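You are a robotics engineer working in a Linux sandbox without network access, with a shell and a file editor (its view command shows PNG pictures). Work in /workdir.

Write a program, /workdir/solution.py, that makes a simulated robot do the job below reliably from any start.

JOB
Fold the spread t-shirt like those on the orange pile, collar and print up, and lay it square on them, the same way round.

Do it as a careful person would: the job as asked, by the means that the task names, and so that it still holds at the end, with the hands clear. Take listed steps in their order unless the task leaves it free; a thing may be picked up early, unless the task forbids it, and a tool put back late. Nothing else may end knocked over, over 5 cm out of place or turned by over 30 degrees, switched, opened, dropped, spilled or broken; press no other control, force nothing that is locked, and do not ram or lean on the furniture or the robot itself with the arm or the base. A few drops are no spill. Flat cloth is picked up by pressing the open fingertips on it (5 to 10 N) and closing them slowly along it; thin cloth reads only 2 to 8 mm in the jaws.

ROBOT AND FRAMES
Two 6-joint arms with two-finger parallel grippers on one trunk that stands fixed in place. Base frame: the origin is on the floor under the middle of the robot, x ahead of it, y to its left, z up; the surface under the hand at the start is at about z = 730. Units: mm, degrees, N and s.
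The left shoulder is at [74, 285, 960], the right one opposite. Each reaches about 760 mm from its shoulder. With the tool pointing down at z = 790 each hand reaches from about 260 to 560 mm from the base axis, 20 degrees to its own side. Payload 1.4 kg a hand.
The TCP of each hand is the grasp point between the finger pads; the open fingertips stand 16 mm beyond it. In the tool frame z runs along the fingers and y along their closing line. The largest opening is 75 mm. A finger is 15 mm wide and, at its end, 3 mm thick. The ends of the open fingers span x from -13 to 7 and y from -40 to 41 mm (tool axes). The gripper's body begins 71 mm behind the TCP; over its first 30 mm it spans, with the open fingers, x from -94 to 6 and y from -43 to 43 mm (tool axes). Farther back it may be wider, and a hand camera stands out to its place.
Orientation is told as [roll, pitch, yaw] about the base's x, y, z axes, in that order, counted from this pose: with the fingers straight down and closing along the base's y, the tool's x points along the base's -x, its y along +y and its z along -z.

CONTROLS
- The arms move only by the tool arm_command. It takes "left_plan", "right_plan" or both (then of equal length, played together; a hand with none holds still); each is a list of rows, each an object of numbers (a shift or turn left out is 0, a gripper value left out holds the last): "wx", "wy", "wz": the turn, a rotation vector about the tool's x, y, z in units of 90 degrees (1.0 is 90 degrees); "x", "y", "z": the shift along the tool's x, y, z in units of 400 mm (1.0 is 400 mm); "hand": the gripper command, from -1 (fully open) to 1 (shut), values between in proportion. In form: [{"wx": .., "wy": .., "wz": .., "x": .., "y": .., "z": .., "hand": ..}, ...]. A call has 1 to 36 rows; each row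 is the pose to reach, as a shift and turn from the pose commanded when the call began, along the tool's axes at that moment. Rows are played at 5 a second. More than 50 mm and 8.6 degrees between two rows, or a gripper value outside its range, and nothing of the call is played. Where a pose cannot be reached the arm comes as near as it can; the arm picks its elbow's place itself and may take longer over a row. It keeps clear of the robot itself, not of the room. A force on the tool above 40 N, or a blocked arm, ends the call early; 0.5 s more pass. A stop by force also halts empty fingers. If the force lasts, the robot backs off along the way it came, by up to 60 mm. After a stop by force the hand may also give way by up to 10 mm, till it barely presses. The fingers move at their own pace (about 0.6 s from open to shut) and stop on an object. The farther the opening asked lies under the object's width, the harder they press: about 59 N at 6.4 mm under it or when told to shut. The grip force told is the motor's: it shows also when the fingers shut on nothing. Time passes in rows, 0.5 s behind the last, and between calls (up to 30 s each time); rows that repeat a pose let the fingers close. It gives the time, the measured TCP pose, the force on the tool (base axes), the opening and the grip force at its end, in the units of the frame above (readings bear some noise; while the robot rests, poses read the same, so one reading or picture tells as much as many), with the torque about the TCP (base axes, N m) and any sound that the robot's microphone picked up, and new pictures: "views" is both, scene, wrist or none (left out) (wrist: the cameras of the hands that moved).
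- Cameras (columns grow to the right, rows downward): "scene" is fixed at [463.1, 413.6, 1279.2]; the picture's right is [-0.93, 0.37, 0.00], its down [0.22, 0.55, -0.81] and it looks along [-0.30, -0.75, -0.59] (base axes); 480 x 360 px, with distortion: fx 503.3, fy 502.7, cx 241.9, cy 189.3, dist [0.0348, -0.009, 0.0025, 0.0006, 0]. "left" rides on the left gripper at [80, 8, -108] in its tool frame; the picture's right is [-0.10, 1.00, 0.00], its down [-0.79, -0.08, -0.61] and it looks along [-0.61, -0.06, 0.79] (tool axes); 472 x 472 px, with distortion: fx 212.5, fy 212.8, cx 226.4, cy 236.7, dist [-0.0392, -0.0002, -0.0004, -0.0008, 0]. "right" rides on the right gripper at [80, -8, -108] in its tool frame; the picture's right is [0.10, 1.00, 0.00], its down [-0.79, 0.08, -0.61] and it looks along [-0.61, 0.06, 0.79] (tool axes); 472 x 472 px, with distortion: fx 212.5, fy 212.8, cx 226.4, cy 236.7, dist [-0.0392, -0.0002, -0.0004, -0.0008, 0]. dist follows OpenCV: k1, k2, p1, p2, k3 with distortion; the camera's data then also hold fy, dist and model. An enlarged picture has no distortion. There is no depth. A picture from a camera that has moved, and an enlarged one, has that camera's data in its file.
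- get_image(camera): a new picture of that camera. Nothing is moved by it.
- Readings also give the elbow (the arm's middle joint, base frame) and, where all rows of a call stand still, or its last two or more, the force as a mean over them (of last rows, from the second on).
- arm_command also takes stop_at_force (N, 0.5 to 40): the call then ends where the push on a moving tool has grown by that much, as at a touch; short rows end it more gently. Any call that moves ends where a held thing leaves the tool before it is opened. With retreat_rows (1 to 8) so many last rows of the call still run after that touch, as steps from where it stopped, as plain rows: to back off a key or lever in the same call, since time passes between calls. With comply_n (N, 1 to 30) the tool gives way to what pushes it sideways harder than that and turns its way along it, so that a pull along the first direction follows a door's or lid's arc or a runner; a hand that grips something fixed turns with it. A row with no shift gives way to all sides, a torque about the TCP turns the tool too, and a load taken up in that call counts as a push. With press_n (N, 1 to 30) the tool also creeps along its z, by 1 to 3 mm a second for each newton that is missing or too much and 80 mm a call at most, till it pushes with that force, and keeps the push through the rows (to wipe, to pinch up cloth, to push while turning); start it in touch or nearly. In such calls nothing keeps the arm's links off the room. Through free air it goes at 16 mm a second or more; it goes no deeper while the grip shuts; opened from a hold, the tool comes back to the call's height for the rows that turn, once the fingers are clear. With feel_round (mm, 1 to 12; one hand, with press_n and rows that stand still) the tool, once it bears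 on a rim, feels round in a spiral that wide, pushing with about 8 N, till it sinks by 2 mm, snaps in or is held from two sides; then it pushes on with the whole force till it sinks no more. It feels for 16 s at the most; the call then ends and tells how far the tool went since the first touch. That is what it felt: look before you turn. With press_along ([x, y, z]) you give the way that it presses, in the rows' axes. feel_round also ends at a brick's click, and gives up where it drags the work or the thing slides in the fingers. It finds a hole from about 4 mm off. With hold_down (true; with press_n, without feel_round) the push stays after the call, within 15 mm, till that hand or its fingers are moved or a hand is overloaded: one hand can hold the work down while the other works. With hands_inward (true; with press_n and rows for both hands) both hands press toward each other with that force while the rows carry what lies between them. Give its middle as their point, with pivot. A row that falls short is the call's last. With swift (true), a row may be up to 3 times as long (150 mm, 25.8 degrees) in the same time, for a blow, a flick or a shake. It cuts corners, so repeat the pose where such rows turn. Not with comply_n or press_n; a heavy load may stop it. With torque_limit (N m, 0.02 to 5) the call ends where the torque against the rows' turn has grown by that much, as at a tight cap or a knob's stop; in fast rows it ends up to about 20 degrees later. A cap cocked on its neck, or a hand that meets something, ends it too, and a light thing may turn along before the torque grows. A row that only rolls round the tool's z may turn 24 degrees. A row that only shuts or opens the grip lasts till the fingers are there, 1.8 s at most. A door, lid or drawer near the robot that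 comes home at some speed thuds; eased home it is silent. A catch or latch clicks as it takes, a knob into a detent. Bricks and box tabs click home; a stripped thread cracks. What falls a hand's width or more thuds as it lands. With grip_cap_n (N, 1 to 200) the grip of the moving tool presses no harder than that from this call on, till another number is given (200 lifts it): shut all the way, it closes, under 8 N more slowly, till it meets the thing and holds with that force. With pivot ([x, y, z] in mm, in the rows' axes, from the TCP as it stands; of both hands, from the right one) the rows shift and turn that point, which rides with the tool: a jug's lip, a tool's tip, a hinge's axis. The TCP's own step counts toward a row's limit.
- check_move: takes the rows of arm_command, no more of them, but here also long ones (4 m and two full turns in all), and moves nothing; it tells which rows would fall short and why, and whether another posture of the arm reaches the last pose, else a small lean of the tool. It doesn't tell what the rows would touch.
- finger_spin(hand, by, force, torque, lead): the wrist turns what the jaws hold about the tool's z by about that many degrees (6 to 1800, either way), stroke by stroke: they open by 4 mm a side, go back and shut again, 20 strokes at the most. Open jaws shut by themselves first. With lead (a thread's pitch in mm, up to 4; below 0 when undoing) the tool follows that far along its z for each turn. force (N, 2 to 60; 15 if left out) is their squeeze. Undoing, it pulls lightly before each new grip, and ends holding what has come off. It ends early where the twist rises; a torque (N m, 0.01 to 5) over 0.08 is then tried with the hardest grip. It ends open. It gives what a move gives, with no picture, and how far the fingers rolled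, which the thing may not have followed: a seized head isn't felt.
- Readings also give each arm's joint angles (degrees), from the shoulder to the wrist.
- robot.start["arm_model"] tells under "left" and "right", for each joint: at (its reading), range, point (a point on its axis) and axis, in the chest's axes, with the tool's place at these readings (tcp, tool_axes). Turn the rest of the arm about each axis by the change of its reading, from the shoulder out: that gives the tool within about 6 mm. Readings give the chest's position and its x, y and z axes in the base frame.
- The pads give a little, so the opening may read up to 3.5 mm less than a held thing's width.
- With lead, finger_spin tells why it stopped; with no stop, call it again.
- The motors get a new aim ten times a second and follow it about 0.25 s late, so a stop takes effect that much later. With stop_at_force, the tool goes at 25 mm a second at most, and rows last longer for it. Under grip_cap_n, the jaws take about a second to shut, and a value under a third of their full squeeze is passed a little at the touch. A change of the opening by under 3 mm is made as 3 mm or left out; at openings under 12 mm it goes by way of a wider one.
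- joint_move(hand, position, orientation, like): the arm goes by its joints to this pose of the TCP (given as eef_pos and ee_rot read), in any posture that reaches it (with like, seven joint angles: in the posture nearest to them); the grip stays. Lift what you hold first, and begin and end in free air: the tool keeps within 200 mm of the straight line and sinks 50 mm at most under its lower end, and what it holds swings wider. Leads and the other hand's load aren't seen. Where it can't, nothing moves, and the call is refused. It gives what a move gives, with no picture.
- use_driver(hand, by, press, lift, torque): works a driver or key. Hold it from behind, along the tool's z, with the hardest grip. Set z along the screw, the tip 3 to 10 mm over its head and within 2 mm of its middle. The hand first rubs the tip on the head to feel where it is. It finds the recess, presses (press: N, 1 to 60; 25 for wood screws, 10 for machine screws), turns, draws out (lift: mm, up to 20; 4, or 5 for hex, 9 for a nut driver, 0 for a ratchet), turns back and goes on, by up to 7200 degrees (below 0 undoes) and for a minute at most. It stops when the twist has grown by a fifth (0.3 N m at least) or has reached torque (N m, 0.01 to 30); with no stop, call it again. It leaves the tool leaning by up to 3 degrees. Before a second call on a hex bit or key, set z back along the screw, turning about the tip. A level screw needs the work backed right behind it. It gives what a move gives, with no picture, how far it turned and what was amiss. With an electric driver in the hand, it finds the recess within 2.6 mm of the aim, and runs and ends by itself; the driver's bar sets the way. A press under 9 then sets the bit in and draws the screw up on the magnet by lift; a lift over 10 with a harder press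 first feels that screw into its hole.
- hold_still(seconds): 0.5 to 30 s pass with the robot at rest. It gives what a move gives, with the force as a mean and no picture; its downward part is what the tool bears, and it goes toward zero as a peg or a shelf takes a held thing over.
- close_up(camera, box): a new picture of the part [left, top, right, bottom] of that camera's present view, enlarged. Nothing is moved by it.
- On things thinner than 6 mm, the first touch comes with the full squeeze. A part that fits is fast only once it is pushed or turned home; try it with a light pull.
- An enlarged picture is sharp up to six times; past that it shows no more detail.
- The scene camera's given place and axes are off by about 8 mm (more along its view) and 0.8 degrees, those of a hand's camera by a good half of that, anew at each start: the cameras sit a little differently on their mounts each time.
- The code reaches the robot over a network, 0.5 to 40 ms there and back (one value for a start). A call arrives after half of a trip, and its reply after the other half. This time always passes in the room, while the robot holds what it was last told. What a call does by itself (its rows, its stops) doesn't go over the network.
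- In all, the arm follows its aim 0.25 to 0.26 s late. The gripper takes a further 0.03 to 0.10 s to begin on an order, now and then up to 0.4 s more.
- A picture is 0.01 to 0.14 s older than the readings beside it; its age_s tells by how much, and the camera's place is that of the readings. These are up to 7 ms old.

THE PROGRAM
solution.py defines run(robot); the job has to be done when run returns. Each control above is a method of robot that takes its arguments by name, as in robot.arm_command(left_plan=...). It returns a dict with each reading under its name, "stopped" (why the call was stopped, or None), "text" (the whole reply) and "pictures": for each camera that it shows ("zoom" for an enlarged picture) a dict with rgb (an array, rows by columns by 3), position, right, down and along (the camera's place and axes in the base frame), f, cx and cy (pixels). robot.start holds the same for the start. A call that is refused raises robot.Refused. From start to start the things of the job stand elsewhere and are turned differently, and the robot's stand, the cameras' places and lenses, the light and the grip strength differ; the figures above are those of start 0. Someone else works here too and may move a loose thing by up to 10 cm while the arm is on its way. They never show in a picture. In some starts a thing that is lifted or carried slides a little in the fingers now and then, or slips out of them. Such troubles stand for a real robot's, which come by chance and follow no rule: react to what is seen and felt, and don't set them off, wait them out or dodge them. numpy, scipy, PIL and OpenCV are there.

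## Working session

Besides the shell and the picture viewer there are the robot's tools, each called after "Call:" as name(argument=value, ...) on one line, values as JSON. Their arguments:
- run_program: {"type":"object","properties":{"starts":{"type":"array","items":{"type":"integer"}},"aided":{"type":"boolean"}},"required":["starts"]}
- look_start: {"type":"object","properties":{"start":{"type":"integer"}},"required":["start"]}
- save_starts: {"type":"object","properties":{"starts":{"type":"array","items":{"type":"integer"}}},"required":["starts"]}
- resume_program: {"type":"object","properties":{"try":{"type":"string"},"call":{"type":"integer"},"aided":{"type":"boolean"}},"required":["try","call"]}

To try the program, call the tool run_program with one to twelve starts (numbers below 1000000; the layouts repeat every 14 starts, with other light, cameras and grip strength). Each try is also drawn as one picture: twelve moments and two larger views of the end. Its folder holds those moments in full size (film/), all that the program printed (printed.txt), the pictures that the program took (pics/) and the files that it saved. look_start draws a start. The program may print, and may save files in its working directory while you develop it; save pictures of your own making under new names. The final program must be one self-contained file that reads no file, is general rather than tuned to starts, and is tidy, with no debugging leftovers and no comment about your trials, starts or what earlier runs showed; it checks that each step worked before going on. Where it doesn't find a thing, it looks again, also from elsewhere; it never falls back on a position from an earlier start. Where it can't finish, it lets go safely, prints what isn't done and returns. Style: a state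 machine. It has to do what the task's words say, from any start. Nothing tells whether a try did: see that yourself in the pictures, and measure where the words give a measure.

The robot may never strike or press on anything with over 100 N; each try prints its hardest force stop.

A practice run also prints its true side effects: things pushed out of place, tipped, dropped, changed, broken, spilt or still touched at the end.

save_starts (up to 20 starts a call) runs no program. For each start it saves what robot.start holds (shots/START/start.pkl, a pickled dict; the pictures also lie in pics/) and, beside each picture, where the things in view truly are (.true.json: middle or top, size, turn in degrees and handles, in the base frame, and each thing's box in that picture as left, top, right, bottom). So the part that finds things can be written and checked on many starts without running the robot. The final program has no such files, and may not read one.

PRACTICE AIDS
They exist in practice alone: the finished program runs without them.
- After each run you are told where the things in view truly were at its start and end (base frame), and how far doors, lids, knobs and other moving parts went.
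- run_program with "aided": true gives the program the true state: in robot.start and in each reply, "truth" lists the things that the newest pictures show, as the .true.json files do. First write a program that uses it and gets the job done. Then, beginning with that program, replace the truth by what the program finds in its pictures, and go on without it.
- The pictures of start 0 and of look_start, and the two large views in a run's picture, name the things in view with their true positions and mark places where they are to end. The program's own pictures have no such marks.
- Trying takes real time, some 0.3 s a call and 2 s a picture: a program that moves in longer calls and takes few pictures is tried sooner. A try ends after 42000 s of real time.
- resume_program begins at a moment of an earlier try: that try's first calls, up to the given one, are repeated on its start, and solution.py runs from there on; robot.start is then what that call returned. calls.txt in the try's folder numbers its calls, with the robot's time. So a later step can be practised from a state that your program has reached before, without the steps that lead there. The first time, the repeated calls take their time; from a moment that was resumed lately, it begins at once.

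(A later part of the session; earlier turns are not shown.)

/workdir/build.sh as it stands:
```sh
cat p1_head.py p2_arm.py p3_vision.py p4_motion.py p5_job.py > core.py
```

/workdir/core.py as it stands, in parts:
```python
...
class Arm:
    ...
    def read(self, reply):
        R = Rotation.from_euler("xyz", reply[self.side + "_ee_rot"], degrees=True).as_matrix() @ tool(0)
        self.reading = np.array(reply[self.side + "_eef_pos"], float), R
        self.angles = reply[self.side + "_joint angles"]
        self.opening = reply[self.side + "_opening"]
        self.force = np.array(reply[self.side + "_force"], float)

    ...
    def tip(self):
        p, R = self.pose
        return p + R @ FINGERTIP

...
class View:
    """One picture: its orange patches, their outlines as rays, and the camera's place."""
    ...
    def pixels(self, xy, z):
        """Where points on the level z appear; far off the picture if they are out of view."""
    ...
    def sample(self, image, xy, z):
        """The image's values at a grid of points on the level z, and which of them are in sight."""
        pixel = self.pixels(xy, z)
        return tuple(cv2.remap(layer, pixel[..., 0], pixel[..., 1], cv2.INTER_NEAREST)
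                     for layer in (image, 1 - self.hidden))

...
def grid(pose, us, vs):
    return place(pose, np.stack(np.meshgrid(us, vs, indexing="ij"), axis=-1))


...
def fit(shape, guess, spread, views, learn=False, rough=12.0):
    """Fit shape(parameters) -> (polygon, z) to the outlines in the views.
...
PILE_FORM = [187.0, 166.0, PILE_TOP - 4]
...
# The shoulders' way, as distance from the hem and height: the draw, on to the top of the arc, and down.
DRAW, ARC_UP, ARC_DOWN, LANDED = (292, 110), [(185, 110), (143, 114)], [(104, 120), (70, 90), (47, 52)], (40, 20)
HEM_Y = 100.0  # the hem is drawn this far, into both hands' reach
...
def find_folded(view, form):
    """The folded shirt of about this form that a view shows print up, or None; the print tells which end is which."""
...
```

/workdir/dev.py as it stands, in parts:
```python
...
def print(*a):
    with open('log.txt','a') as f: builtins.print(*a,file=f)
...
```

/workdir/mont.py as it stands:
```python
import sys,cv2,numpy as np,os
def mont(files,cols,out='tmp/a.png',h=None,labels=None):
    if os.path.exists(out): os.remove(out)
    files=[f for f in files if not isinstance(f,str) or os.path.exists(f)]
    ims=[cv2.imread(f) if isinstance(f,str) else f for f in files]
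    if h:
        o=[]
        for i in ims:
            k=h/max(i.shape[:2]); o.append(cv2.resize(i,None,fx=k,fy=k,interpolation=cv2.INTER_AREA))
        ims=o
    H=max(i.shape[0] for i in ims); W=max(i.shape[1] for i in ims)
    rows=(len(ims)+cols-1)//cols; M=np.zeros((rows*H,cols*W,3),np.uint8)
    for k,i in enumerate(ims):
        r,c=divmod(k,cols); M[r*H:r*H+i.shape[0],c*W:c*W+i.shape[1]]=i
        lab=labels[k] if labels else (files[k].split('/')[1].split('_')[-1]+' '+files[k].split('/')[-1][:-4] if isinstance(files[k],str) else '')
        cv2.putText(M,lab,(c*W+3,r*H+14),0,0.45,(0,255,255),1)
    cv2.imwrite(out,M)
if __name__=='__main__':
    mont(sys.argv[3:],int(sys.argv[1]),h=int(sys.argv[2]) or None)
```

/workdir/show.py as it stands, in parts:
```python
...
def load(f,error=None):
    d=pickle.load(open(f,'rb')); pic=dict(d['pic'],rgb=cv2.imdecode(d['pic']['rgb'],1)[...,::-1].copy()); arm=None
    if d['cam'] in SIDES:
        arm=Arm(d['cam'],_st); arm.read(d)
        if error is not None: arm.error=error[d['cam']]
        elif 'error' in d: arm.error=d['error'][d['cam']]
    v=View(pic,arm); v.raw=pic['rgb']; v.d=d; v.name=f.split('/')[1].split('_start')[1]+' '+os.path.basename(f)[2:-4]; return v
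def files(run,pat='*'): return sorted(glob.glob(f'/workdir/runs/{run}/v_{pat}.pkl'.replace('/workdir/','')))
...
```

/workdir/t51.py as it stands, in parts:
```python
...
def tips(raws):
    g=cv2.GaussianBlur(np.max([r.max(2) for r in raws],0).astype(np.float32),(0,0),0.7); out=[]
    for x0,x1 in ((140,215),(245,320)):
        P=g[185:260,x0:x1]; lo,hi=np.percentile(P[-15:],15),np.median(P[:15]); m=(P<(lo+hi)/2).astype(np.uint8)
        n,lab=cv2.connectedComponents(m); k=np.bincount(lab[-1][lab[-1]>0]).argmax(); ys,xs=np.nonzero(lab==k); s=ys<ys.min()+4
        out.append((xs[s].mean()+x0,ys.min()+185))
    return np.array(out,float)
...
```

```bash
cd /workdir && cat t61.py; grep -n "== halve" -A60 runs/070_start150/log.txt | cut -c1-230 | head -90
```

```text
# hem drag during the halving: t61.py RUN...
import sys,glob,re,numpy as np
np.set_printoptions(precision=0,suppress=True,linewidth=200)
def T(l):
    g=[np.array(x.split(),float) for x in re.findall(r'\[([^\]]*)\]',l)]
    return dict(mid=g[0],neck=g[1],hem=g[2].reshape(2,2),slv=g[3].reshape(2,2))
for run in sys.argv[1:]:
  for d in sorted(glob.glob(f'runs/{run}_start*')):
    L=open(d+'/log.txt').read().split('\n')
    try: i=[k for k,l in enumerate(L) if l.startswith('  > hem')][0]
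    except IndexError: continue
    j=[k for k,l in enumerate(L) if k>i and l.startswith('== ')][0]
    g=[l for l in L[:i] if '> grips' in l][-1]; g=np.array(' '.join(re.findall(r'\[([^\]]*)\]',g)).split(),float)
    top=[T(l) for l in L[:i] if ' T mid' in l][-1]; after=[T(l) for l in L[i:j] if ' T mid' in l]
    hem=np.array(re.findall(r'\[([^\]]*)\]',L[i])[0].split(),float)
    land=[l for l in L[i:j] if ' tip[' in l][0]; tips=np.array([x.split(',') for x in re.findall(r'tip\[([^\]]*)\]',land)],float); op=re.findall(r'op ([\d.]+)',land)
    a=after[0]; b=after[-1]
    srt=lambda h:h[np.argsort(top['hem'][:,0])]
    print(d[5:],'grips u %2.0f %2.0f v %3.0f %3.0f'%(g[0],g[4],g[1],g[5]),'op',*op,'hemfit',hem,'-true',hem[:2]-top['hem'].mean(0),'tips-hem',(tips[:,:2]-hem[:2]).ravel(),'drag',(srt(a['hem'])-srt(top['hem'])).ravel(),'rel',(srt(b['hem'])-srt(a['hem'])).ravel(),'neck-hem',b['neck'][:2]-b['hem'].mean(0))
72:== halve after call 75
73-  #76 t80.3 r438 l tip[445,252,990] err[-1,2,-4] told[-2,-5,13] F[-1,1,-3] op 74.7/0 | r tip[444,-85,988] err[0,1,-3] told[-5,-4,7] F[5,3,2] op 75.0/0 
74-  > located [ 486.2 -110.6   87.7   89.3   80.4   87.2   85. ] 0.87 0.88
75-  #80 t83.0 r441 r tip[314,-429,976] err[0,2,2] told[-5,-1,-2] F[0,-1,1] op 75.0/0 
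76-  #81 t85.8 r442 l tip[404,-88,816] err[-2,1,-4] told[1,1,-10] F[0,-2,2] op 74.7/0 
77-  > tracked left [-5.5  0.5 -1.2] 1.0
78-  #83 t87.1 r443 l tip[401,-86,781] err[1,1,-2] told[-3,1,-12] F[-1,1,1] op 47.7/0 
79-  #84 t88.0 r444 l tip[401,-87,760] err[1,1,0] told[-4,2,-13] F[1,-1,1] op 47.7/0 
80-  #85 t89.0 r446 l tip[401,-88,747] err[1,-1,0] told[-5,3,-14] F[0,1,2] op 47.7/0 
81-  #86 t90.3 r458 l tip[399,-87,733] err[-1,0,-2] told[-14,15,-34] F[2,0,10] op 47.7/0 
82-  > pressed 1.0
83-  > overhang left 25
84-  #88 t92.6 r479 l tip[413,-74,733] err[-11,-10,-2] told[-4,25,-35] F[-1,-4,12] op 3.9/12 
85-      T mid [486  71 736] top 753 neck [ 474 -104  732] hem [471 266 529 267] slv [431 -29 517 -29]
86-  #89 t93.3 r487 l tip[413,-74,733] err[-11,-10,-2] told[-4,25,-35] F[0,-4,10] op 3.9/12 
87-  #91 t95.5 r511 l tip[415,-70,745] err[3,4,-2] told[-2,-6,9] F[2,-2,0] op 3.6/10 
88-      T mid [485  71 737] top 754 neck [ 471 -100  738] hem [471 266 529 267] slv [428 -29 514 -29]
89-  #92 t98.7 r540 r tip[568,-95,815] err[-2,0,-6] told[-1,3,-7] F[-1,0,1] op 75.0/0 
90-      T mid [484  69 737] top 754 neck [ 473 -103  739] hem [468 264 526 265] slv [429 -32 515 -31]
91-  > tracked right [-10.2   1.8  -0. ] 1.0
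92-  #94 t99.6 r549 r tip[558,-89,791] err[1,1,7] told[-2,0,-14] F[-1,0,0] op 48.0/0 
93-  #95 t100.3 r556 r tip[557,-89,764] err[0,1,3] told[-4,-2,-16] F[0,0,1] op 48.0/0 
94-  #96 t101.1 r563 r tip[559,-89,751] err[2,1,3] told[-6,-3,-17] F[0,0,1] op 48.0/0 
95-  #97 t102.5 r577 r tip[559,-90,740] err[1,0,4] told[-21,-10,-41] F[0,-2,9] op 48.0/0 
96-  > pressed 0.87
97-  > overhang right 24
98-  #99 t104.7 r601 r tip[552,-78,740] err[9,-7,3] told[-30,-2,-40] F[3,0,12] op 3.9/16 
99-      T mid [487  63 737] top 759 neck [ 479 -106  744] hem [467 258 526 261] slv [434 -39 517 -38]
100-  #100 t105.5 r609 r tip[552,-78,740] err[9,-7,3] told[-30,-2,-40] F[4,-1,12] op 3.9/16 
101-  > grips [35. 66.] [-5.   2.1] [ 40.7 -66.3] [-10.2   1.8]
102-  #102 t110.5 r667 l tip[422,-38,845] err[3,2,-4] told[-2,-1,10] F[4,-2,-1] op 3.6/9 | r tip[570,-43,846] err[-1,3,1] told[2,-1,-8] F[-9,-3,-1] op 3.6/14 
103-      T mid [477 -35 762] top 856 neck [493 -54 850] hem [442  93 502  98] slv [452 -28 475 -14]
104-  > hem [475.6  98.7  85.7] [-18.3  -1.3  -2.5] [0.9] 95
105-  #104 t112.9 r696 l tip[402,74,754] err[0,0,0] told[-5,3,-11] F[1,0,1] op 3.6/9 | r tip[550,42,756] err[-4,0,5] told[-1,-1,-19] F[0,0,3] op 3.6/15 
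106-      T mid [461   9 742] top 776 neck [472  40 766] hem [448 103 505 101] slv [441  44 451  31]
107-      T mid [461   9 742] top 777 neck [475  39 766] hem [451 103 505 101] slv [442  44 451  30]
108-  #108 t114.1 r711 l tip[405,74,754] err[3,0,0] told[-8,3,-11] F[1,-1,2] op 17.7/0 | r tip[556,44,757] err[2,1,5] told[-7,-2,-20] F[1,0,2] op 18.6/0 
109-      T mid [462   8 743] top 779 neck [476  43 772] hem [451 103 506 102] slv [441  43 452  31]
110-  #109 t116.0 r730 l tip[399,93,865] err[6,-1,0] told[-3,-1,8] F[0,0,-1] op 17.7/0 | r tip[567,67,862] err[6,3,0] told[-2,-5,14] F[-1,0,-1] op 18.6/0 
111-      T mid [462  10 742] top 768 neck [477  91 741] hem [450 103 505 102] slv [442  45 452  31]
112-  #110 t117.9 r731 l tip[402,241,923] err[2,-2,-2] told[-2,7,-2] F[-5,0,-2] op 17.7/0 
113-  #111 t119.7 r732 l tip[313,429,972] err[-1,-1,-2] told[-2,0,7] F[0,0,0] op 17.7/0 
114-== carry after call 111
115-  #112 t123.4 r734 r tip[364,-494,995] err[-2,0,-1] told[0,-4,-2] F[-4,2,-2] op 75.0/0 
116-  #114 t126.0 r736 r tip[388,-538,927] err[0,0,-1] told[4,-4,-4] F[-4,3,-2] op 75.0/0 
117-  > pile [ 467.1 -511.9 -179.1  191.2  164.   786. ] 1.0
118-  #116 t129.5 r738 r tip[470,-2,891] err[0,3,0] told[-1,-3,-6] F[-6,-4,-2] op 75.0/0 
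119-  #118 t131.7 r739 r tip[460,-20,888] err[0,-2,-5] told[-3,-2,2] F[5,3,1] op 75.0/0 
120-  > located [468.8 118.8 -94.9 189.9 186.7 745.5] 1.0 0.95
121-  #120 t135.1 r742 r tip[452,-57,839] err[-1,0,-1] told[-1,-1,-9] F[1,0,2] op 75.0/0 
122-  > tracked right [ 2.7  2.2 -0.2] 0.99
123-  #122 t135.9 r743 r tip[449,-58,799] err[-5,-1,0] told[1,-1,-9] F[-1,0,1] op 75.0/0 
124-  #123 t136.7 r743 r tip[453,-57,781] err[-1,0,1] told[-3,-2,-11] F[0,0,2] op 75.0/0 
125-  #124 t137.4 r744 r tip[454,-57,768] err[0,0,1] told[-5,-3,-11] F[0,1,1] op 75.0/0 
126-  #125 t138.4 r744 r tip[454,-57,761] err[0,0,5] told[-10,-6,-22] F[1,-1,5] op 74.7/0 
127-  #126 t139.2 r744 r tip[451,-57,772] err[-2,-1,-4] told[0,-1,10] F[3,1,-1] op 75.0/0 
128-  #127 t140.0 r745 r tip[453,-57,773] err[0,-1,8] told[0,0,-10] F[-2,0,2] op 75.0/0 
129-  #129 t141.2 r750 r tip[456,-24,767] err[0,1,2] told[4,1,-8] F[-4,-2,2] op 75.0/0 
130-  #130 t143.0 r770 r tip[456,-52,748] err[-1,-27,-16] told[-6,-5,-13] F[0,1,3] op 4.5/11 
131-      T mid [462   7 742] top 769 neck [477  86 736] hem [451 103 505 103] slv [442  40 453  31]
132-  #131 t143.7 r779 r tip[456,-53,748] err[-1,-28,-17] told[-6,-5,-12] F[0,1,2] op 4.5/11 
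```

```bash
cd /workdir && cat > t68.py <<'EOF'
# what explains where the neck lands: t68.py RUN...
import sys,glob,re,numpy as np,pickle
np.set_printoptions(precision=2,suppress=True,linewidth=200)
def T(l):
    g=[np.array(x.split(),float) for x in re.findall(r'\[([^\]]*)\]',l)]
    return dict(mid=g[0],neck=g[1],hem=g[2].reshape(2,2),slv=g[3].reshape(2,2))
rows=[]
for run,LAND in (('068',33),('069',46),('070',40)):
  for d in sorted(glob.glob(f'runs/{run}_start*')):
    L=open(d+'/log.txt').read().split('\n')
    try: i=[k for k,l in enumerate(L) if l.startswith('  > hem')][0]
    except IndexError: continue
    j=[k for k,l in enumerate(L) if k>i and l.startswith('== ')][0]
    g=[l for l in L[:i] if '> grips' in l][-1]; g=np.array(' '.join(re.findall(r'\[([^\]]*)\]',g)).split(),float)
    top=[T(l) for l in L[:i] if ' T mid' in l][-1]; after=[T(l) for l in L[i:j] if ' T mid' in l]
    hem=np.array(re.findall(r'\[([^\]]*)\]',L[i])[0].split(),float)
    land=[l for l in L[i:j] if ' tip[' in l][0]; tips=np.array([x.split(',') for x in re.findall(r'tip\[([^\]]*)\]',land)],float); op=[float(x) for x in re.findall(r'op ([\d.]+)',land)]
    e=np.array([np.cos(np.radians(hem[2])),np.sin(np.radians(hem[2]))]); n=np.array([e[1],-e[0]])
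    a=after[0]; b=after[-1]
    end=[T(l) for l in L if ' T mid' in l][-1]
    fin=end['neck'][0]-end['hem'][:,0].mean()
    r=dict(name=d[5:],LAND=LAND,ul=g[0],ur=g[4],opl=op[0],opr=op[1],hemerr=(hem[:2]-top['hem'].mean(0))@e,tl=(tips[0,:2]-hem[:2])@e+LAND,tr=(tips[1,:2]-hem[:2])@e+LAND,drag=(a['hem'].mean(0)-top['hem'].mean(0))@e,
       neckland=(a['neck'][:2]-tips[:,:2].mean(0))@e,nz=a['neck'][2]-730,rel=(b['hem'].mean(0)-a['hem'].mean(0))@e,nh=(b['neck'][:2]-b['hem'].mean(0))@e+LAND,fin=fin+LAND,midh=(b['mid'][:2]-b['hem'].mean(0))@e+LAND/4)
    rows.append(r)
K=[k for k in rows[0] if k!='name']
print(' '*12,*['%7s'%k for k in K])
for r in rows: print(r['name'],*['%7.1f'%r[k] for k in K])
X=np.array([[r[k] for k in K] for r in rows]); print(' '*12,*['%7.1f'%x for x in X.mean(0)]); print(' '*12,*['%7.1f'%x for x in X.std(0)])
print('corr w/ fin ',*['%7.2f'%np.corrcoef(X[:,i],X[:,K.index('fin')])[0,1] for i in range(len(K))])
for cols in (['ul','ur'],['hemerr'],['drag'],['ul','ur','hemerr','drag','tl','tr'],['ul','ur','tl','tr','opl','opr']):
    A=np.c_[X[:,[K.index(c) for c in cols]],np.ones(len(X))]; y=X[:,K.index('fin')]; w=np.linalg.lstsq(A,y,rcond=None)[0]; print(cols,w,(y-A@w).std().round(1))
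EOF
python t68.py
```

```text
                LAND      ul      ur     opl     opr  hemerr      tl      tr    drag neckland      nz     rel      nh     fin    midh
068_start160    33.0    36.8    36.3     2.2     2.5    -0.2     3.9    -6.1     0.9   -20.5    28.0     2.5    64.9    50.0   -62.9
068_start161    33.0    35.5    38.3     3.3     3.7     2.8     5.5    -2.8     0.5   -16.1    34.0     1.0    57.4    38.5   -67.3
068_start162    33.0    36.7    41.9     3.1     2.5    -3.1     6.0    -3.8     0.8   -10.4    32.0     3.8    37.9    22.0   -76.7
068_start163    33.0    37.3    37.3     2.2     2.2     2.8     3.6    -4.9    -0.1    -0.6    34.0     1.4    54.7    42.5   -64.3
068_start164    33.0    41.0    41.4     2.2     4.0     5.8     4.6    -3.8     4.8   -21.8    28.0     2.1    38.6    17.0   -76.7
068_start165    33.0    37.6    36.8     2.5     2.3    -2.1     4.0    -3.5    -1.0    -4.0    38.0     3.9    31.5    32.5   -72.7
068_start166    33.0    43.6    33.5     2.3     2.0   -10.0    -3.8     1.2    -1.5    -9.0    31.0     2.0    47.1    24.5   -70.7
068_start167    33.0    31.9    40.7     2.4     2.9     8.2     9.1    -3.7     0.8   -27.7    29.0     1.5    52.3    34.5   -70.1
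068_start168    33.0    38.5    36.1     2.9     2.3    -5.7     4.4    -1.5     0.9    -4.4    34.0     1.8    38.8    23.0   -76.0
068_start169    33.0    36.2    35.1     2.2     2.4     5.0     3.5    -4.0     2.5   -17.5    32.0     7.5    57.8    35.0   -63.4
068_start170    33.0    43.6    35.5     3.1     2.4     5.3     4.5     1.0    -1.0    -6.2    32.0     2.7    49.2    37.0   -71.2
068_start171    33.0    39.4    35.3     2.0     3.1    -2.7     2.3    -2.5     5.9    -7.8    36.0     1.3     0.6    38.5   -65.8
069_start148    46.0    34.3    38.2     3.2     4.2    -0.8    10.0    -8.1     0.5    -2.4    21.0     1.8    39.3    16.5   -80.4
069_start149    46.0    38.9    39.3     2.9     3.2    15.6    10.4    -9.7     7.4   -16.1    38.0     1.5    42.0    18.0   -76.4
069_start150    46.0    38.3    42.0     3.0     3.9     1.8     8.6    -9.8     0.6   -12.1    35.0     1.9    39.5    14.0   -80.4
069_start151    46.0    48.3    34.9     1.9     2.2     5.7     1.3    -2.9    -2.0   -14.1    40.0     0.9    49.5    32.0   -75.1
069_start152    46.0    31.9    38.5     2.6     2.9    -3.1    11.2   -10.1    -0.0     0.1    34.0     1.0    33.5    22.5   -78.0
069_start153    46.0    36.6    40.3     3.8     3.8    14.5     9.9    -6.3    -0.7   -20.1    34.0     1.7    54.5    35.0   -70.7
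069_start154    46.0    34.0    39.4     2.9     2.6   -11.4    10.8    -9.8     1.3    -3.2    33.0     2.2    10.7    35.0   -71.8
069_start155    46.0    54.7    38.2     3.5     2.4    -0.7    -0.1    -2.1    -0.0   -13.5    36.0     1.5    58.3    24.5   -72.1
069_start156    46.0    39.4    36.1     2.4     3.0     4.3     8.2    -8.1     1.9   -15.0    39.0    15.4    52.8    42.5   -77.8
069_start157    46.0    31.8    35.4     2.5     3.0     1.5    11.7   -10.6     0.1   -10.6    33.0     6.2    41.1    33.5   -77.5
069_start158    46.0    37.1    35.0     2.7     2.7    -6.8     6.7    -8.8    -1.0   -10.1    31.0     2.5    53.7    54.5   -69.0
069_start159    46.0    36.1    36.8     2.8     2.6    -3.2    10.1    -8.1    -0.5     3.1    31.0     2.0    53.7    38.5   -70.0
070_start148    40.0    40.1    36.6     3.2     3.8    -1.1     6.0    -4.1    -1.0    -4.9    32.0     1.0    45.0    36.0   -69.1
070_start149    40.0    37.9    37.2     3.6     3.2     9.0     8.3   -10.3    -2.0   -25.3    31.0     4.0    61.2    45.5   -67.5
070_start150    40.0    35.0    40.7     3.6     3.6     3.5     9.9   -11.0     6.8   -18.2    36.0     0.6    28.5     5.0   -83.4
070_start151    40.0    35.5    35.6     2.6     2.9     9.0     8.6    -7.2     0.7   -26.3    29.0     2.8    51.4    37.0   -74.2
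070_start153    40.0    37.9    40.8     2.9     4.0    15.5     9.4    -7.0     1.0   -22.8    35.0     5.9    50.8    32.5   -70.8
070_start155    40.0    54.3    36.5     2.7     2.7    -4.5    -0.0     1.9    -0.5     3.9    31.0     4.0    37.7    29.0   -76.4
070_start156    40.0    41.5    36.7     1.8     2.7     5.2     5.8    -6.6     0.5    -6.9    37.0     1.8    31.2    29.5   -78.1
070_start157    40.0    39.6    34.8     3.8     3.2     0.2     8.0    -7.5     0.1    -8.8    30.0     1.9    46.0    26.5   -75.0
070_start158    40.0    33.3    37.3     2.1     2.9    -5.0    10.3    -9.9     0.1     8.4    34.0     3.5    43.8    29.0   -75.3
070_start161    40.0    35.9    38.4     3.0     2.6    -2.3    10.8    -8.1     1.0    -2.2    36.0     1.0    21.0    28.0   -78.9
070_start166    40.0    34.0    34.4     2.6     2.6   -10.6     7.1    -7.0    -0.9     5.4    31.0     2.7    30.2    25.5   -73.4
070_start168    40.0    35.9    38.9     2.6     2.9    -6.1    10.8    -7.3     7.5    -3.1    30.0     0.5    35.4    10.0   -80.7
                39.7    38.3    37.5     2.8     2.9     1.0     6.7    -5.9     0.9   -10.0    32.9     2.8    42.8    30.4   -73.3
                 5.3     5.2     2.3     0.5     0.6     6.7     3.7     3.5     2.5     9.2     3.6     2.6    13.6    10.6     5.1
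corr w/ fin    -0.10   -0.03   -0.46   -0.19   -0.27    0.08   -0.15    0.09   -0.49   -0.15    0.01    0.31    0.40    1.00    0.76
['ul', 'ur'] [ -0.26  -2.27 125.38] 9.4
['hemerr'] [ 0.12 30.3 ] 10.6
['drag'] [-2.13 32.44] 9.2
['ul', 'ur', 'hemerr', 'drag', 'tl', 'tr'] [ -0.64  -1.84   0.5   -1.75  -0.69  -0.21 128.25] 7.9
['ul', 'ur', 'tl', 'tr', 'opl', 'opr'] [ -0.39  -2.03  -0.25   0.    -0.18  -0.76 126.23] 9.3
```

```bash
cd /workdir && cat > t69.py <<'EOF'
# final state from the last overhead picture: print angle/offset and edge profile, in the pile's frame (t69.py RUN...)
import sys,glob,json,cv2,numpy as np,pickle
from core import *
from show import top,load,files
from mont import mont
np.set_printoptions(precision=0,suppress=True,linewidth=200)
def pic(f):
    d=json.load(open(f[:-3]+'json')); d['rgb']=cv2.imread(f)[...,::-1].copy(); v=View(d); v.raw=d['rgb']; v.hidden[298:]=1; return v
def views(d):
    if glob.glob(d+'/v_*'):
        r=d[5:]; return load(files(r,'*carry_right')[0]),load(files(r,'*smooth_right')[0]),load(files(r,'*inspect_right')[-2])
    fs=sorted(glob.glob(d+'/pics/*_right.png')); return pic(fs[-10]),pic(fs[-4]),pic(fs[-2])
def measure(v,frame,z):
    us,vs=np.arange(-50,240,1.),np.arange(-140,140,1.); xy=grid(frame,us,vs)
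    px=v.pixels(xy,z); im=cv2.remap(v.raw,px[...,0],px[...,1],cv2.INTER_LINEAR).astype(float)
    cl=v.sample(v.cloth,xy,z)[0]>0; inner=cv2.erode(cl.astype(np.uint8),np.ones((15,15),np.uint8))>0
    white=inner&(im[...,2]>0.72*im[...,0])&(im.sum(2)>1.25*np.median(im.sum(2)[inner]))
    P=np.argwhere(white).astype(float); m=P.mean(0); w,V=np.linalg.eigh(np.cov(P.T)); a=V[:,1]*np.sign(V[1,1])
    ang=np.degrees(np.arctan2(a[0],a[1]))
    side=[(vs[np.nonzero(cl[int(u+50)])[0][[0,-1]]] if cl[int(u+50)].any() else [np.nan]*2) for u in (35,70,110,150)]
    ends=[(us[np.nonzero(cl[:,int(q+140)])[0][[0,-1]]]) for q in (-60,0,60)]
    return np.r_[ang,us[0]+m[0],vs[0]+m[1],np.array(side).T.ravel(),np.array(ends).T.ravel()],im
if __name__=='__main__':
  for run in sys.argv[1:]:
    R=[];PI=[];B=[];avg=[]
    for d in sorted(glob.glob(f'runs/{run}_start*'),key=lambda d:int(d.split('start')[1])):
        p,b,f=views(d); g=find_folded(p,PILE_FORM); g=fit(folded_shape,g,[20,20,10,10,10,1],[p])[0]
        PI.append(measure(p,g[:3],786)[0]); r,im=measure(f,g[:3],812); R.append(r); avg.append(im); B.append(measure(b,g[:3],812)[0])
    print(run,'ang,u,v | +y side x4 | -y side x4 | collar end x3 | fold end x3')
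    print(' pile ',np.nanmean(PI,0)); print(' laid ',np.nanmean(B,0)); print(' final',np.nanmean(R,0)); print(' sd   ',np.nanstd(R,0))
EOF
python t69.py 048 068 069 070 071
```

```text
Traceback (most recent call last):
  File "/workdir/t69.py", line 27, in <module>
    p,b,f=views(d); g=find_folded(p,PILE_FORM); g=fit(folded_shape,g,[20,20,10,10,10,1],[p])[0]
          ~~~~~^^^
  File "/workdir/t69.py", line 12, in views
    fs=sorted(glob.glob(d+'/pics/*_right.png')); return pic(fs[-10]),pic(fs[-4]),pic(fs[-2])
                                                            ~~^^^^^
IndexError: list index out of range
```

```bash
cd /workdir && python t69.py 068 069 070 071
```

```text
068 ang,u,v | +y side x4 | -y side x4 | collar end x3 | fold end x3
 pile  [ -1. 141.  -1. -83. -84. -81. -80.  83.  82.  82.  79.  17.  12.  17. 187. 191. 185.]
 laid  [ -1. 143.  -1. -85. -92. -91. -86.  89.  87.  85.  85.  13.  16.  11. 187. 192. 186.]
 final [ -1. 143.   0. -87. -95. -94. -90.  90.  88.  87.  84.  14.  18.  12. 188. 192. 188.]
 sd    [3. 5. 7. 5. 6. 5. 4. 6. 5. 4. 3. 4. 5. 5. 3. 3. 3.]
069 ang,u,v | +y side x4 | -y side x4 | collar end x3 | fold end x3
 pile  [ -1. 141.  -1. -82. -85. -80. -80.  82.  82.  82.  80.  17.  12.  17. 187. 192. 185.]
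 laid  [ -2. 149.  -3. -88. -95. -93. -88.  86.  85.  84.  84.   7.  10.  11. 187. 191. 185.]
 final [  -2.  148.   -4.  -89. -100.  -97.  -92.   88.   86.   85.   84.    7.   10.   12.  187.  191.  185.]
 sd    [3. 6. 5. 6. 7. 6. 5. 6. 4. 3. 4. 8. 6. 5. 2. 1. 2.]
070 ang,u,v | +y side x4 | -y side x4 | collar end x3 | fold end x3
 pile  [ -1. 141.  -1. -83. -84. -81. -80.  82.  83.  82.  80.  17.  12.  17. 187. 191. 185.]
 laid  [  1. 147.  -3. -84. -90. -90. -87.  90.  90.  86.  85.   6.  12.  12. 187. 192. 187.]
 final [ -0. 146.  -1. -88. -96. -94. -90.  90.  91.  88.  86.   6.  13.  12. 188. 192. 188.]
 sd    [ 6.  7.  8. 10.  7.  5.  5.  5.  6.  4.  6.  9.  7.  6.  3.  4.  6.]
071 ang,u,v | +y side x4 | -y side x4 | collar end x3 | fold end x3
 pile  [ -1. 139.  -1. -84. -84. -80. -80.  82.  82.  82.  80.  14.  10.  15. 184. 189. 183.]
 laid  [  1. 146.  -4. -86. -91. -90. -86.  85.  84.  82.  83.   7.  11.  10. 185. 189. 185.]
 final [ -0. 145.  -3. -89. -94. -92. -89.  87.  85.  84.  83.   7.  12.  12. 186. 190. 186.]
 sd    [2. 8. 5. 9. 6. 5. 4. 3. 3. 3. 4. 5. 6. 7. 5. 5. 6.]
```

```bash
cd /workdir && cat rel.py; cat tmp/sol_rel.py; tail -32 runs/071_start176/calls.txt | cut -c1-150; cat t57.py
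```

```text
"""Release variants, resumed at the halving's landing."""
import os,re,pickle,numpy as np
from core import *
import wrap as W
class J: pass
def release(hands,opening,along,path):
    arms=hands.arms; f=np.array([0,1.,0])
    goals={s:arms[s].goal for s in SIDES}
    def at_(s,y,z): p,R=goals[s]; return arms[s].holding(p+R@FINGERTIP+f*y+UP*z,R)
    if along:
        sh=np.linspace(0,1,4)[1:]
        hands.send({s:arms[s].aims([at_(s,along[s][0]*k,along[s][1]*k) for k in sh]) for s in SIDES},{s:opening*sh for s in SIDES})
        for s in SIDES: arms[s].goal=at_(s,*along[s])
    else: hands.grip(dict.fromkeys(SIDES,opening))
    hands.look('left','right')
    hands.move({s:[at_(s,*q) for q in path] for s in SIDES},step=20.0)
V={0:(36,None,[(7.5,25),(15,25),(16.5,35),(7.5,110)]),
   1:(36,{'left':(16,0),'right':(16,9)},[(42,10),(50,35),(30,110)]),
   2:(18,None,[(10,8),(45,8),(50,35),(30,110)]),
   3:(60,{'left':(10,10),'right':(26,15)},[(55,14),(62,40),(40,110)]),
   4:(18,None,[(10,14),(45,14),(50,35),(30,110)]),
   5:(24,None,[(10,6),(55,6),(60,35),(30,110)]),
   }
def main(robot,k):
    spy=W.Spy(robot); hands=Hands(spy); j=J(); j.arms=hands.arms; spy.job=j; spy.state='rel'; W.log('variant',k,V[k])
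    m=(hands.arms['left'].tip+hands.arms['right'].tip)/2
    hands.look('left','right','scene')
    release(hands,*V[k])
    l=hands.arms['left']; hands.go({'left':l.holding(l.tip+(0,150,60),tool(-10))}); hands.go({'left':PARK['left']})
    for yaw,ahead in ((0,0),(45,40)):
        hands.go({'right':hands.arms['right'].viewing(at(m[:2]-(0,50+ahead),CLOTH),yaw,290)},{'right':OPEN},rest=1); hands.look('right')
import sys,os,re; sys.path.insert(0,'/workdir')
import rel
def run(robot):
    n=int(re.search(r'(\d+)_start',os.getcwd()).group(1))
    rel.main(robot,[0,2,4,5][(n-58)%4])
136 173.2 s get_image
137 175.6 s arm_command
138 175.6 s get_image
139 177.8 s arm_command
140 178.8 s arm_command
141 179.5 s arm_command
142 180.4 s arm_command
143 182.3 s arm_command
144 183.5 s arm_command
145 184.6 s arm_command
146 185.5 s arm_command
147 186.4 s arm_command
148 187.4 s arm_command
149 189.1 s arm_command
150 190.2 s arm_command
151 193.2 s arm_command
152 194.1 s arm_command
153 194.8 s arm_command
154 196.0 s arm_command
155 197.7 s arm_command
156 198.8 s arm_command
157 203.8 s arm_command
158 204.7 s arm_command
159 205.4 s arm_command
160 206.3 s arm_command
161 208.1 s arm_command
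162 209.2 s arm_command
163 212.5 s arm_command
164 212.6 s get_image
165 214.9 s arm_command
166 214.9 s get_image
167 217.2 s arm_command
# release variants: t57.py DIR...
from show import *
ims=[];lab=[]
for a in sys.argv[1:]:
  for d in sorted(glob.glob(f'runs/{a}_start*')):
    d=d[5:]; var=[l for l in open(f'runs/{d}/log.txt') if l.startswith('variant')][0].split()[1]
    for f in files(d,'*rel_right')[-2:-1]:
        v=load(f); t=[t for t in v.d['truth'] if 'neck' in t][0]
        ims.append(cv2.resize(v.raw[10:250,110:350,::-1],None,fx=1.5,fy=1.5,interpolation=cv2.INTER_CUBIC)); lab.append('%s V%s top %d'%(d.replace('_start',' '),var,t['top_z']-730))
mont(ims,4,labels=lab)
```

```bash
cd /workdir && sed -i 's/\[(104, 120), (70, 90), (47, 52)\], (40, 20)/[(102, 120), (66, 90), (42, 52)], (34, 20)/' p5_job.py && grep -n "^DRAW" p5_job.py && grep -n "^DRAW" tmp/core_068.py && sh build.sh && python final.py && timeout 550 python mock.py q 2>&1 | tail -28 | cut -c1-160; cp final_solution.py tmp/sol_072.py; cp core.py tmp/core_072.py; cp final_solution.py solution.py
```

```text
45:DRAW, ARC_UP, ARC_DOWN, LANDED = (292, 110), [(185, 110), (143, 114)], [(102, 120), (66, 90), (42, 52)], (34, 20)
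684:DRAW, ARC_UP, ARC_DOWN, LANDED = (292, 110), [(185, 110), (140, 114)], [(100, 120), (64, 90), (40, 52)], (33, 20)
Done: the shirt lies on the pile, its size off by 3 mm and its edges by up to 2 mm
0 t=190 calls 124 pics 45 survey:46 shift:160 flip:75 side:54 halve:34 carry:302 lay:536 smooth:536 inspect:533
Done: the shirt lies on the pile, its size off by 3 mm and its edges by up to 2 mm
1 t=200 calls 132 pics 45 survey:62 shift:170 flip:80 side:54 halve:35 carry:294 lay:472 smooth:485 inspect:528
Done: the shirt lies on the pile, its size off by 3 mm and its edges by up to 2 mm
2 t=199 calls 131 pics 45 survey:48 shift:163 flip:84 side:59 halve:32 carry:293 lay:496 smooth:454 inspect:467
Done: the shirt lies on the pile, its size off by 3 mm and its edges by up to 3 mm
3 t=198 calls 130 pics 45 survey:73 shift:173 flip:75 side:57 halve:39 carry:297 lay:493 smooth:498 inspect:513
Done: the shirt lies on the pile, its size off by 3 mm and its edges by up to 3 mm
4 t=201 calls 131 pics 45 survey:47 shift:163 flip:69 side:55 halve:39 carry:304 lay:501 smooth:506 inspect:533
Done: the shirt lies on the pile, its size off by 3 mm and its edges by up to 3 mm
5 t=197 calls 129 pics 45 survey:74 shift:172 flip:77 side:56 halve:35 carry:296 lay:468 smooth:482 inspect:528
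Done: the shirt lies on the pile, its size off by 3 mm and its edges by up to 2 mm
6 t=199 calls 131 pics 45 survey:82 shift:174 flip:56 side:57 halve:35 carry:290 lay:490 smooth:499 inspect:514
Done: the shirt lies on the pile, its size off by 3 mm and its edges by up to 2 mm
7 t=206 calls 138 pics 46 survey:54 shift:167 flip:78 side:57 halve:26 carry:296 lay:492 smooth:501 inspect:518
Done: the shirt lies on the pile, its size off by 3 mm and its edges by up to 2 mm
8 t=210 calls 140 pics 48 survey:58 shift:128 flip:76 side:54 halve:33 carry:291 lay:461 smooth:474 inspect:531
Done: the shirt lies on the pile, its size off by 3 mm and its edges by up to 2 mm
9 t=204 calls 134 pics 45 survey:46 shift:164 flip:86 side:57 halve:33 carry:288 lay:508 smooth:512 inspect:533
Done: the shirt lies on the pile, its size off by 3 mm and its edges by up to 2 mm
10 t=194 calls 129 pics 45 survey:60 shift:169 flip:81 side:57 halve:32 carry:281 lay:535 smooth:535 inspect:533
Done: the shirt lies on the pile, its size off by 3 mm and its edges by up to 2 mm
11 t=213 calls 141 pics 48 survey:67 shift:170 flip:102 side:55 halve:34 carry:290 lay:444 smooth:461 inspect:528
Done: the shirt lies on the pile, its size off by 2 mm and its edges by up to 2 mm
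12 t=203 calls 134 pics 45 survey:43 shift:163 flip:71 side:56 halve:33 carry:290 lay:505 smooth:512 inspect:532
Done: the shirt lies on the pile, its size off by 2 mm and its edges by up to 1 mm
13 t=203 calls 133 pics 45 survey:40 shift:155 flip:81 side:56 halve:35 carry:287 lay:506 smooth:510 inspect:533
```

Call:
run_program(starts=[184,185,186,187,188,189,190,191,192,193,194,195])

```text
start 184: the program ran to its end; ended at 209 s after 156 calls; force stops 0; side effects: none; picture: runs/072_start184/film.png
truly, at the start (base frame, mm): orange t-shirt middle [397.0, 90.0, 732.0], its own corners (two of the hem, then the upper outer ends) [[622.0, -29.0, 732.0], [578.0, 269.0, 732.0], [264.0, 303.0, 733.0], [331.0, -152.0, 733.0]], the middle of its top edge [219.0, 64.0, 732.0], 100% lying open; folded orange t-shirt middle [312.0, -321.0, 781.0], turned -90.0 degrees; folded orange t-shirt middle [318.0, -323.0, 760.0], turned -89.0 degrees; folded orange t-shirt middle [312.0, -318.0, 740.0], turned -91.0 degrees
truly, at the end (base frame, mm): orange t-shirt middle [314.0, -322.0, 803.0], its own corners (two of the hem, then the upper outer ends) [[399.0, -304.0, 801.0], [400.0, -353.0, 801.0], [364.0, -294.0, 800.0], [293.0, -307.0, 797.0]], the middle of its top edge [399.0, -327.0, 799.0], 27% lying open; folded orange t-shirt middle [312.0, -321.0, 781.0], turned -90.0 degrees; folded orange t-shirt middle [318.0, -323.0, 760.0], turned -89.0 degrees; folded orange t-shirt middle [312.0, -318.0, 740.0], turned -91.0 degrees
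Done: the shirt lies on the pile, its size off by 8 mm and its edges by up to 9 mm

start 185: the program ran to its end; ended at 220 s after 182 calls; force stops 0; side effects: none; picture: runs/072_start185/film.png
truly, at the start (base frame, mm): orange t-shirt middle [526.0, 87.0, 732.0], its own corners (two of the hem, then the upper outer ends) [[709.0, -90.0, 732.0], [750.0, 209.0, 732.0], [458.0, 329.0, 733.0], [395.0, -127.0, 733.0]], the middle of its top edge [348.0, 112.0, 732.0], 100% lying open; folded orange t-shirt middle [412.0, -321.0, 781.0], turned -90.0 degrees; folded orange t-shirt middle [418.0, -323.0, 760.0], turned -89.0 degrees; folded orange t-shirt middle [412.0, -318.0, 740.0], turned -91.0 degrees
truly, at the end (base frame, mm): orange t-shirt middle [398.0, -331.0, 801.0], its own corners (two of the hem, then the upper outer ends) [[504.0, -328.0, 802.0], [486.0, -391.0, 803.0], [429.0, -277.0, 808.0], [421.0, -350.0, 796.0]], the middle of its top edge [478.0, -340.0, 806.0], 29% lying open; folded orange t-shirt middle [410.0, -321.0, 781.0], turned -91.0 degrees; folded orange t-shirt middle [416.0, -323.0, 760.0], turned -90.0 degrees; folded orange t-shirt middle [410.0, -318.0, 740.0], turned -93.0 degrees
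Done: the shirt lies on the pile, its size off by 8 mm and its edges by up to 21 mm

start 186: the program ran to its end; ended at 322 s after 282 calls; force stops 0; side effects: none; picture: runs/072_start186/film.png
truly, at the start (base frame, mm): orange t-shirt middle [416.0, -57.0, 732.0], its own corners (two of the hem, then the upper outer ends) [[636.0, -185.0, 732.0], [604.0, 115.0, 733.0], [291.0, 162.0, 733.0], [340.0, -296.0, 733.0]], the middle of its top edge [237.0, -76.0, 732.0], 100% lying open; folded orange t-shirt middle [312.0, -471.0, 781.0], turned -90.0 degrees; folded orange t-shirt middle [318.0, -473.0, 760.0], turned -89.0 degrees; folded orange t-shirt middle [312.0, -468.0, 740.0], turned -91.0 degrees
truly, at the end (base frame, mm): orange t-shirt middle [313.0, -473.0, 802.0], its own corners (two of the hem, then the upper outer ends) [[410.0, -462.0, 801.0], [402.0, -511.0, 798.0], [342.0, -421.0, 814.0], [353.0, -500.0, 799.0]], the middle of its top edge [399.0, -478.0, 803.0], 27% lying open; folded orange t-shirt middle [309.0, -475.0, 781.0], turned -91.0 degrees; folded orange t-shirt middle [315.0, -477.0, 760.0], turned -89.0 degrees; folded orange t-shirt middle [309.0, -472.0, 740.0], turned -92.0 degrees
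halve: the fingers did not catch the cloth
Done: the shirt lies on the pile, its size off by 2 mm and its edges by up to 4 mm

start 187: the program ran to its end; ended at 202 s after 154 calls; force stops 0; side effects: none; picture: runs/072_start187/film.png
truly, at the start (base frame, mm): orange t-shirt middle [509.0, 101.0, 732.0], its own corners (two of the hem, then the upper outer ends) [[728.0, -29.0, 732.0], [699.0, 271.0, 732.0], [386.0, 321.0, 733.0], [431.0, -138.0, 733.0]], the middle of its top edge [330.0, 84.0, 732.0], 100% lying open; folded orange t-shirt middle [412.0, -371.0, 781.0], turned -90.0 degrees; folded orange t-shirt middle [418.0, -373.0, 760.0], turned -89.0 degrees; folded orange t-shirt middle [412.0, -368.0, 740.0], turned -91.0 degrees
truly, at the end (base frame, mm): orange t-shirt middle [401.0, -370.0, 802.0], its own corners (two of the hem, then the upper outer ends) [[483.0, -337.0, 807.0], [479.0, -399.0, 798.0], [455.0, -355.0, 806.0], [400.0, -334.0, 801.0]], the middle of its top edge [493.0, -377.0, 794.0], 29% lying open; folded orange t-shirt middle [412.0, -371.0, 781.0], turned -90.0 degrees; folded orange t-shirt middle [418.0, -373.0, 760.0], turned -89.0 degrees; folded orange t-shirt middle [412.0, -368.0, 740.0], turned -91.0 degrees
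Done: the shirt lies on the pile, its size off by 21 mm and its edges by up to 18 mm

start 188: the program ran to its end; ended at 223 s after 174 calls; force stops 0; side effects: none; picture: runs/072_start188/film.png
truly, at the start (base frame, mm): orange t-shirt middle [501.0, 123.0, 732.0], its own corners (two of the hem, then the upper outer ends) [[678.0, -60.0, 732.0], [728.0, 237.0, 732.0], [440.0, 367.0, 733.0], [363.0, -87.0, 733.0]], the middle of its top edge [324.0, 153.0, 732.0], 100% lying open; folded orange t-shirt middle [412.0, -321.0, 781.0], turned -90.0 degrees; folded orange t-shirt middle [419.0, -323.0, 760.0], turned -89.0 degrees; folded orange t-shirt middle [413.0, -318.0, 740.0], turned -91.0 degrees
truly, at the end (base frame, mm): orange t-shirt middle [395.0, -321.0, 802.0], its own corners (two of the hem, then the upper outer ends) [[492.0, -270.0, 806.0], [488.0, -366.0, 798.0], [436.0, -280.0, 810.0], [381.0, -289.0, 798.0]], the middle of its top edge [482.0, -322.0, 797.0], 29% lying open; folded orange t-shirt middle [412.0, -321.0, 781.0], turned -90.0 degrees; folded orange t-shirt middle [419.0, -323.0, 760.0], turned -89.0 degrees; folded orange t-shirt middle [413.0, -318.0, 740.0], turned -91.0 degrees
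Done: the shirt lies on the pile, its size off by 19 mm and its edges by up to 16 mm

start 189: the program ran to its end; ended at 205 s after 152 calls; force stops 0; side effects: none; picture: runs/072_start189/film.png
truly, at the start (base frame, mm): orange t-shirt middle [429.0, 78.0, 732.0], its own corners (two of the hem, then the upper outer ends) [[627.0, -81.0, 732.0], [641.0, 219.0, 732.0], [338.0, 312.0, 733.0], [318.0, -148.0, 733.0]], the middle of its top edge [249.0, 86.0, 732.0], 100% lying open; folded orange t-shirt middle [312.0, -371.0, 781.0], turned -90.0 degrees; folded orange t-shirt middle [318.0, -373.0, 760.0], turned -89.0 degrees; folded orange t-shirt middle [312.0, -368.0, 740.0], turned -91.0 degrees
truly, at the end (base frame, mm): orange t-shirt middle [306.0, -381.0, 801.0], its own corners (two of the hem, then the upper outer ends) [[404.0, -355.0, 809.0], [390.0, -431.0, 797.0], [346.0, -353.0, 805.0], [336.0, -376.0, 795.0]], the middle of its top edge [391.0, -385.0, 797.0], 30% lying open; folded orange t-shirt middle [312.0, -371.0, 781.0], turned -90.0 degrees; folded orange t-shirt middle [318.0, -373.0, 760.0], turned -89.0 degrees; folded orange t-shirt middle [312.0, -368.0, 740.0], turned -91.0 degrees
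Done: the shirt lies on the pile, its size off by 19 mm and its edges by up to 13 mm

start 190: the program ran to its end; ended at 241 s after 189 calls; force stops 0; side effects: none; picture: runs/072_start190/film.png
truly, at the start (base frame, mm): orange t-shirt middle [467.0, -4.0, 732.0], its own corners (two of the hem, then the upper outer ends) [[635.0, -195.0, 732.0], [700.0, 99.0, 732.0], [418.0, 242.0, 733.0], [319.0, -207.0, 733.0]], the middle of its top edge [291.0, 35.0, 732.0], 100% lying open; folded orange t-shirt middle [362.0, -421.0, 781.0], turned -90.0 degrees; folded orange t-shirt middle [368.0, -423.0, 760.0], turned -89.0 degrees; folded orange t-shirt middle [362.0, -418.0, 740.0], turned -91.0 degrees
truly, at the end (base frame, mm): orange t-shirt middle [353.0, -416.0, 802.0], its own corners (two of the hem, then the upper outer ends) [[448.0, -396.0, 801.0], [450.0, -450.0, 801.0], [401.0, -399.0, 802.0], [351.0, -412.0, 796.0]], the middle of its top edge [436.0, -408.0, 809.0], 29% lying open; folded orange t-shirt middle [362.0, -421.0, 781.0], turned -90.0 degrees; folded orange t-shirt middle [368.0, -423.0, 760.0], turned -89.0 degrees; folded orange t-shirt middle [362.0, -418.0, 740.0], turned -91.0 degrees
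Done: the shirt lies on the pile, its size off by 16 mm and its edges by up to 18 mm

start 191: the program ran to its end; ended at 205 s after 156 calls; force stops 0; side effects: none; picture: runs/072_start191/film.png
truly, at the start (base frame, mm): orange t-shirt middle [432.0, -45.0, 732.0], its own corners (two of the hem, then the upper outer ends) [[616.0, -221.0, 732.0], [655.0, 78.0, 733.0], [362.0, 197.0, 733.0], [302.0, -260.0, 733.0]], the middle of its top edge [254.0, -21.0, 732.0], 100% lying open; folded orange t-shirt middle [312.0, -471.0, 781.0], turned -90.0 degrees; folded orange t-shirt middle [318.0, -473.0, 760.0], turned -89.0 degrees; folded orange t-shirt middle [312.0, -468.0, 740.0], turned -91.0 degrees
truly, at the end (base frame, mm): orange t-shirt middle [296.0, -478.0, 802.0], its own corners (two of the hem, then the upper outer ends) [[394.0, -464.0, 802.0], [385.0, -530.0, 798.0], [339.0, -444.0, 809.0], [316.0, -468.0, 798.0]], the middle of its top edge [377.0, -493.0, 797.0], 29% lying open; folded orange t-shirt middle [307.0, -474.0, 781.0], turned -92.0 degrees; folded orange t-shirt middle [313.0, -476.0, 760.0], turned -91.0 degrees; folded orange t-shirt middle [307.0, -470.0, 740.0], turned -94.0 degrees
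Done: the shirt lies on the pile, its size off by 13 mm and its edges by up to 17 mm

start 192: the program ran to its end; ended at 186 s after 148 calls; force stops 0; side effects: none; picture: runs/072_start192/film.png
truly, at the start (base frame, mm): orange t-shirt middle [481.0, -89.0, 732.0], its own corners (two of the hem, then the upper outer ends) [[695.0, -227.0, 732.0], [677.0, 73.0, 732.0], [366.0, 134.0, 733.0], [394.0, -325.0, 733.0]], the middle of its top edge [301.0, -100.0, 732.0], 100% lying open; folded orange t-shirt middle [362.0, -521.0, 781.0], turned -90.0 degrees; folded orange t-shirt middle [368.0, -523.0, 760.0], turned -89.0 degrees; folded orange t-shirt middle [362.0, -518.0, 740.0], turned -91.0 degrees
truly, at the end (base frame, mm): orange t-shirt middle [360.0, -516.0, 802.0], its own corners (two of the hem, then the upper outer ends) [[442.0, -499.0, 800.0], [448.0, -538.0, 798.0], [403.0, -478.0, 807.0], [402.0, -515.0, 796.0]], the middle of its top edge [444.0, -517.0, 809.0], 28% lying open; folded orange t-shirt middle [361.0, -521.0, 781.0], turned -90.0 degrees; folded orange t-shirt middle [368.0, -523.0, 760.0], turned -89.0 degrees; folded orange t-shirt middle [362.0, -518.0, 740.0], turned -91.0 degrees
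Not done neatly: the shirt lies on the pile, its size off by 10 mm and its edges by up to 25 mm

start 193: the program ran to its end; ended at 213 s after 166 calls; force stops 0; side effects: none; picture: runs/072_start193/film.png
truly, at the start (base frame, mm): orange t-shirt middle [479.0, 92.0, 732.0], its own corners (two of the hem, then the upper outer ends) [[618.0, -120.0, 732.0], [723.0, 162.0, 732.0], [465.0, 344.0, 733.0], [303.0, -88.0, 733.0]], the middle of its top edge [310.0, 156.0, 732.0], 100% lying open; folded orange t-shirt middle [362.0, -371.0, 781.0], turned -90.0 degrees; folded orange t-shirt middle [368.0, -373.0, 760.0], turned -89.0 degrees; folded orange t-shirt middle [362.0, -368.0, 740.0], turned -91.0 degrees
truly, at the end (base frame, mm): orange t-shirt middle [366.0, -375.0, 802.0], its own corners (two of the hem, then the upper outer ends) [[453.0, -353.0, 807.0], [447.0, -415.0, 797.0], [416.0, -354.0, 801.0], [372.0, -328.0, 800.0]], the middle of its top edge [455.0, -391.0, 800.0], 30% lying open; folded orange t-shirt middle [362.0, -371.0, 781.0], turned -90.0 degrees; folded orange t-shirt middle [368.0, -373.0, 760.0], turned -89.0 degrees; folded orange t-shirt middle [362.0, -368.0, 740.0], turned -91.0 degrees
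Done: the shirt lies on the pile, its size off by 17 mm and its edges by up to 13 mm

start 194: the program ran to its end; ended at 215 s after 163 calls; force stops 0; side effects: none; picture: runs/072_start194/film.png
truly, at the start (base frame, mm): orange t-shirt middle [428.0, 1.0, 732.0], its own corners (two of the hem, then the upper outer ends) [[590.0, -195.0, 732.0], [664.0, 97.0, 732.0], [387.0, 249.0, 733.0], [274.0, -197.0, 733.0]], the middle of its top edge [254.0, 45.0, 732.0], 100% lying open; folded orange t-shirt middle [312.0, -421.0, 781.0], turned -90.0 degrees; folded orange t-shirt middle [318.0, -423.0, 760.0], turned -89.0 degrees; folded orange t-shirt middle [312.0, -418.0, 740.0], turned -91.0 degrees
truly, at the end (base frame, mm): orange t-shirt middle [316.0, -422.0, 801.0], its own corners (two of the hem, then the upper outer ends) [[385.0, -389.0, 801.0], [388.0, -451.0, 797.0], [364.0, -381.0, 803.0], [349.0, -413.0, 795.0]], the middle of its top edge [415.0, -414.0, 784.0], 31% lying open; folded orange t-shirt middle [312.0, -422.0, 781.0], turned -90.0 degrees; folded orange t-shirt middle [318.0, -423.0, 760.0], turned -89.0 degrees; folded orange t-shirt middle [312.0, -418.0, 740.0], turned -91.0 degrees
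Done: the shirt lies on the pile, its size off by 20 mm and its edges by up to 22 mm

start 195: the program ran to its end; ended at 202 s after 156 calls; force stops 0; side effects: none; picture: runs/072_start195/film.png
truly, at the start (base frame, mm): orange t-shirt middle [374.0, -90.0, 732.0], its own corners (two of the hem, then the upper outer ends) [[575.0, -247.0, 732.0], [584.0, 54.0, 732.0], [280.0, 143.0, 733.0], [266.0, -317.0, 733.0]], the middle of its top edge [194.0, -85.0, 732.0], 100% lying open; folded orange t-shirt middle [312.0, -471.0, 781.0], turned -90.0 degrees; folded orange t-shirt middle [318.0, -473.0, 760.0], turned -89.0 degrees; folded orange t-shirt middle [312.0, -468.0, 740.0], turned -91.0 degrees
truly, at the end (base frame, mm): orange t-shirt middle [300.0, -475.0, 802.0], its own corners (two of the hem, then the upper outer ends) [[393.0, -461.0, 801.0], [390.0, -509.0, 797.0], [339.0, -438.0, 810.0], [308.0, -459.0, 800.0]], the middle of its top edge [383.0, -481.0, 797.0], 29% lying open; folded orange t-shirt middle [312.0, -471.0, 781.0], turned -90.0 degrees; folded orange t-shirt middle [318.0, -473.0, 760.0], turned -89.0 degrees; folded orange t-shirt middle [312.0, -468.0, 740.0], turned -91.0 degrees
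Done: the shirt lies on the pile, its size off by 10 mm and its edges by up to 10 mm
```

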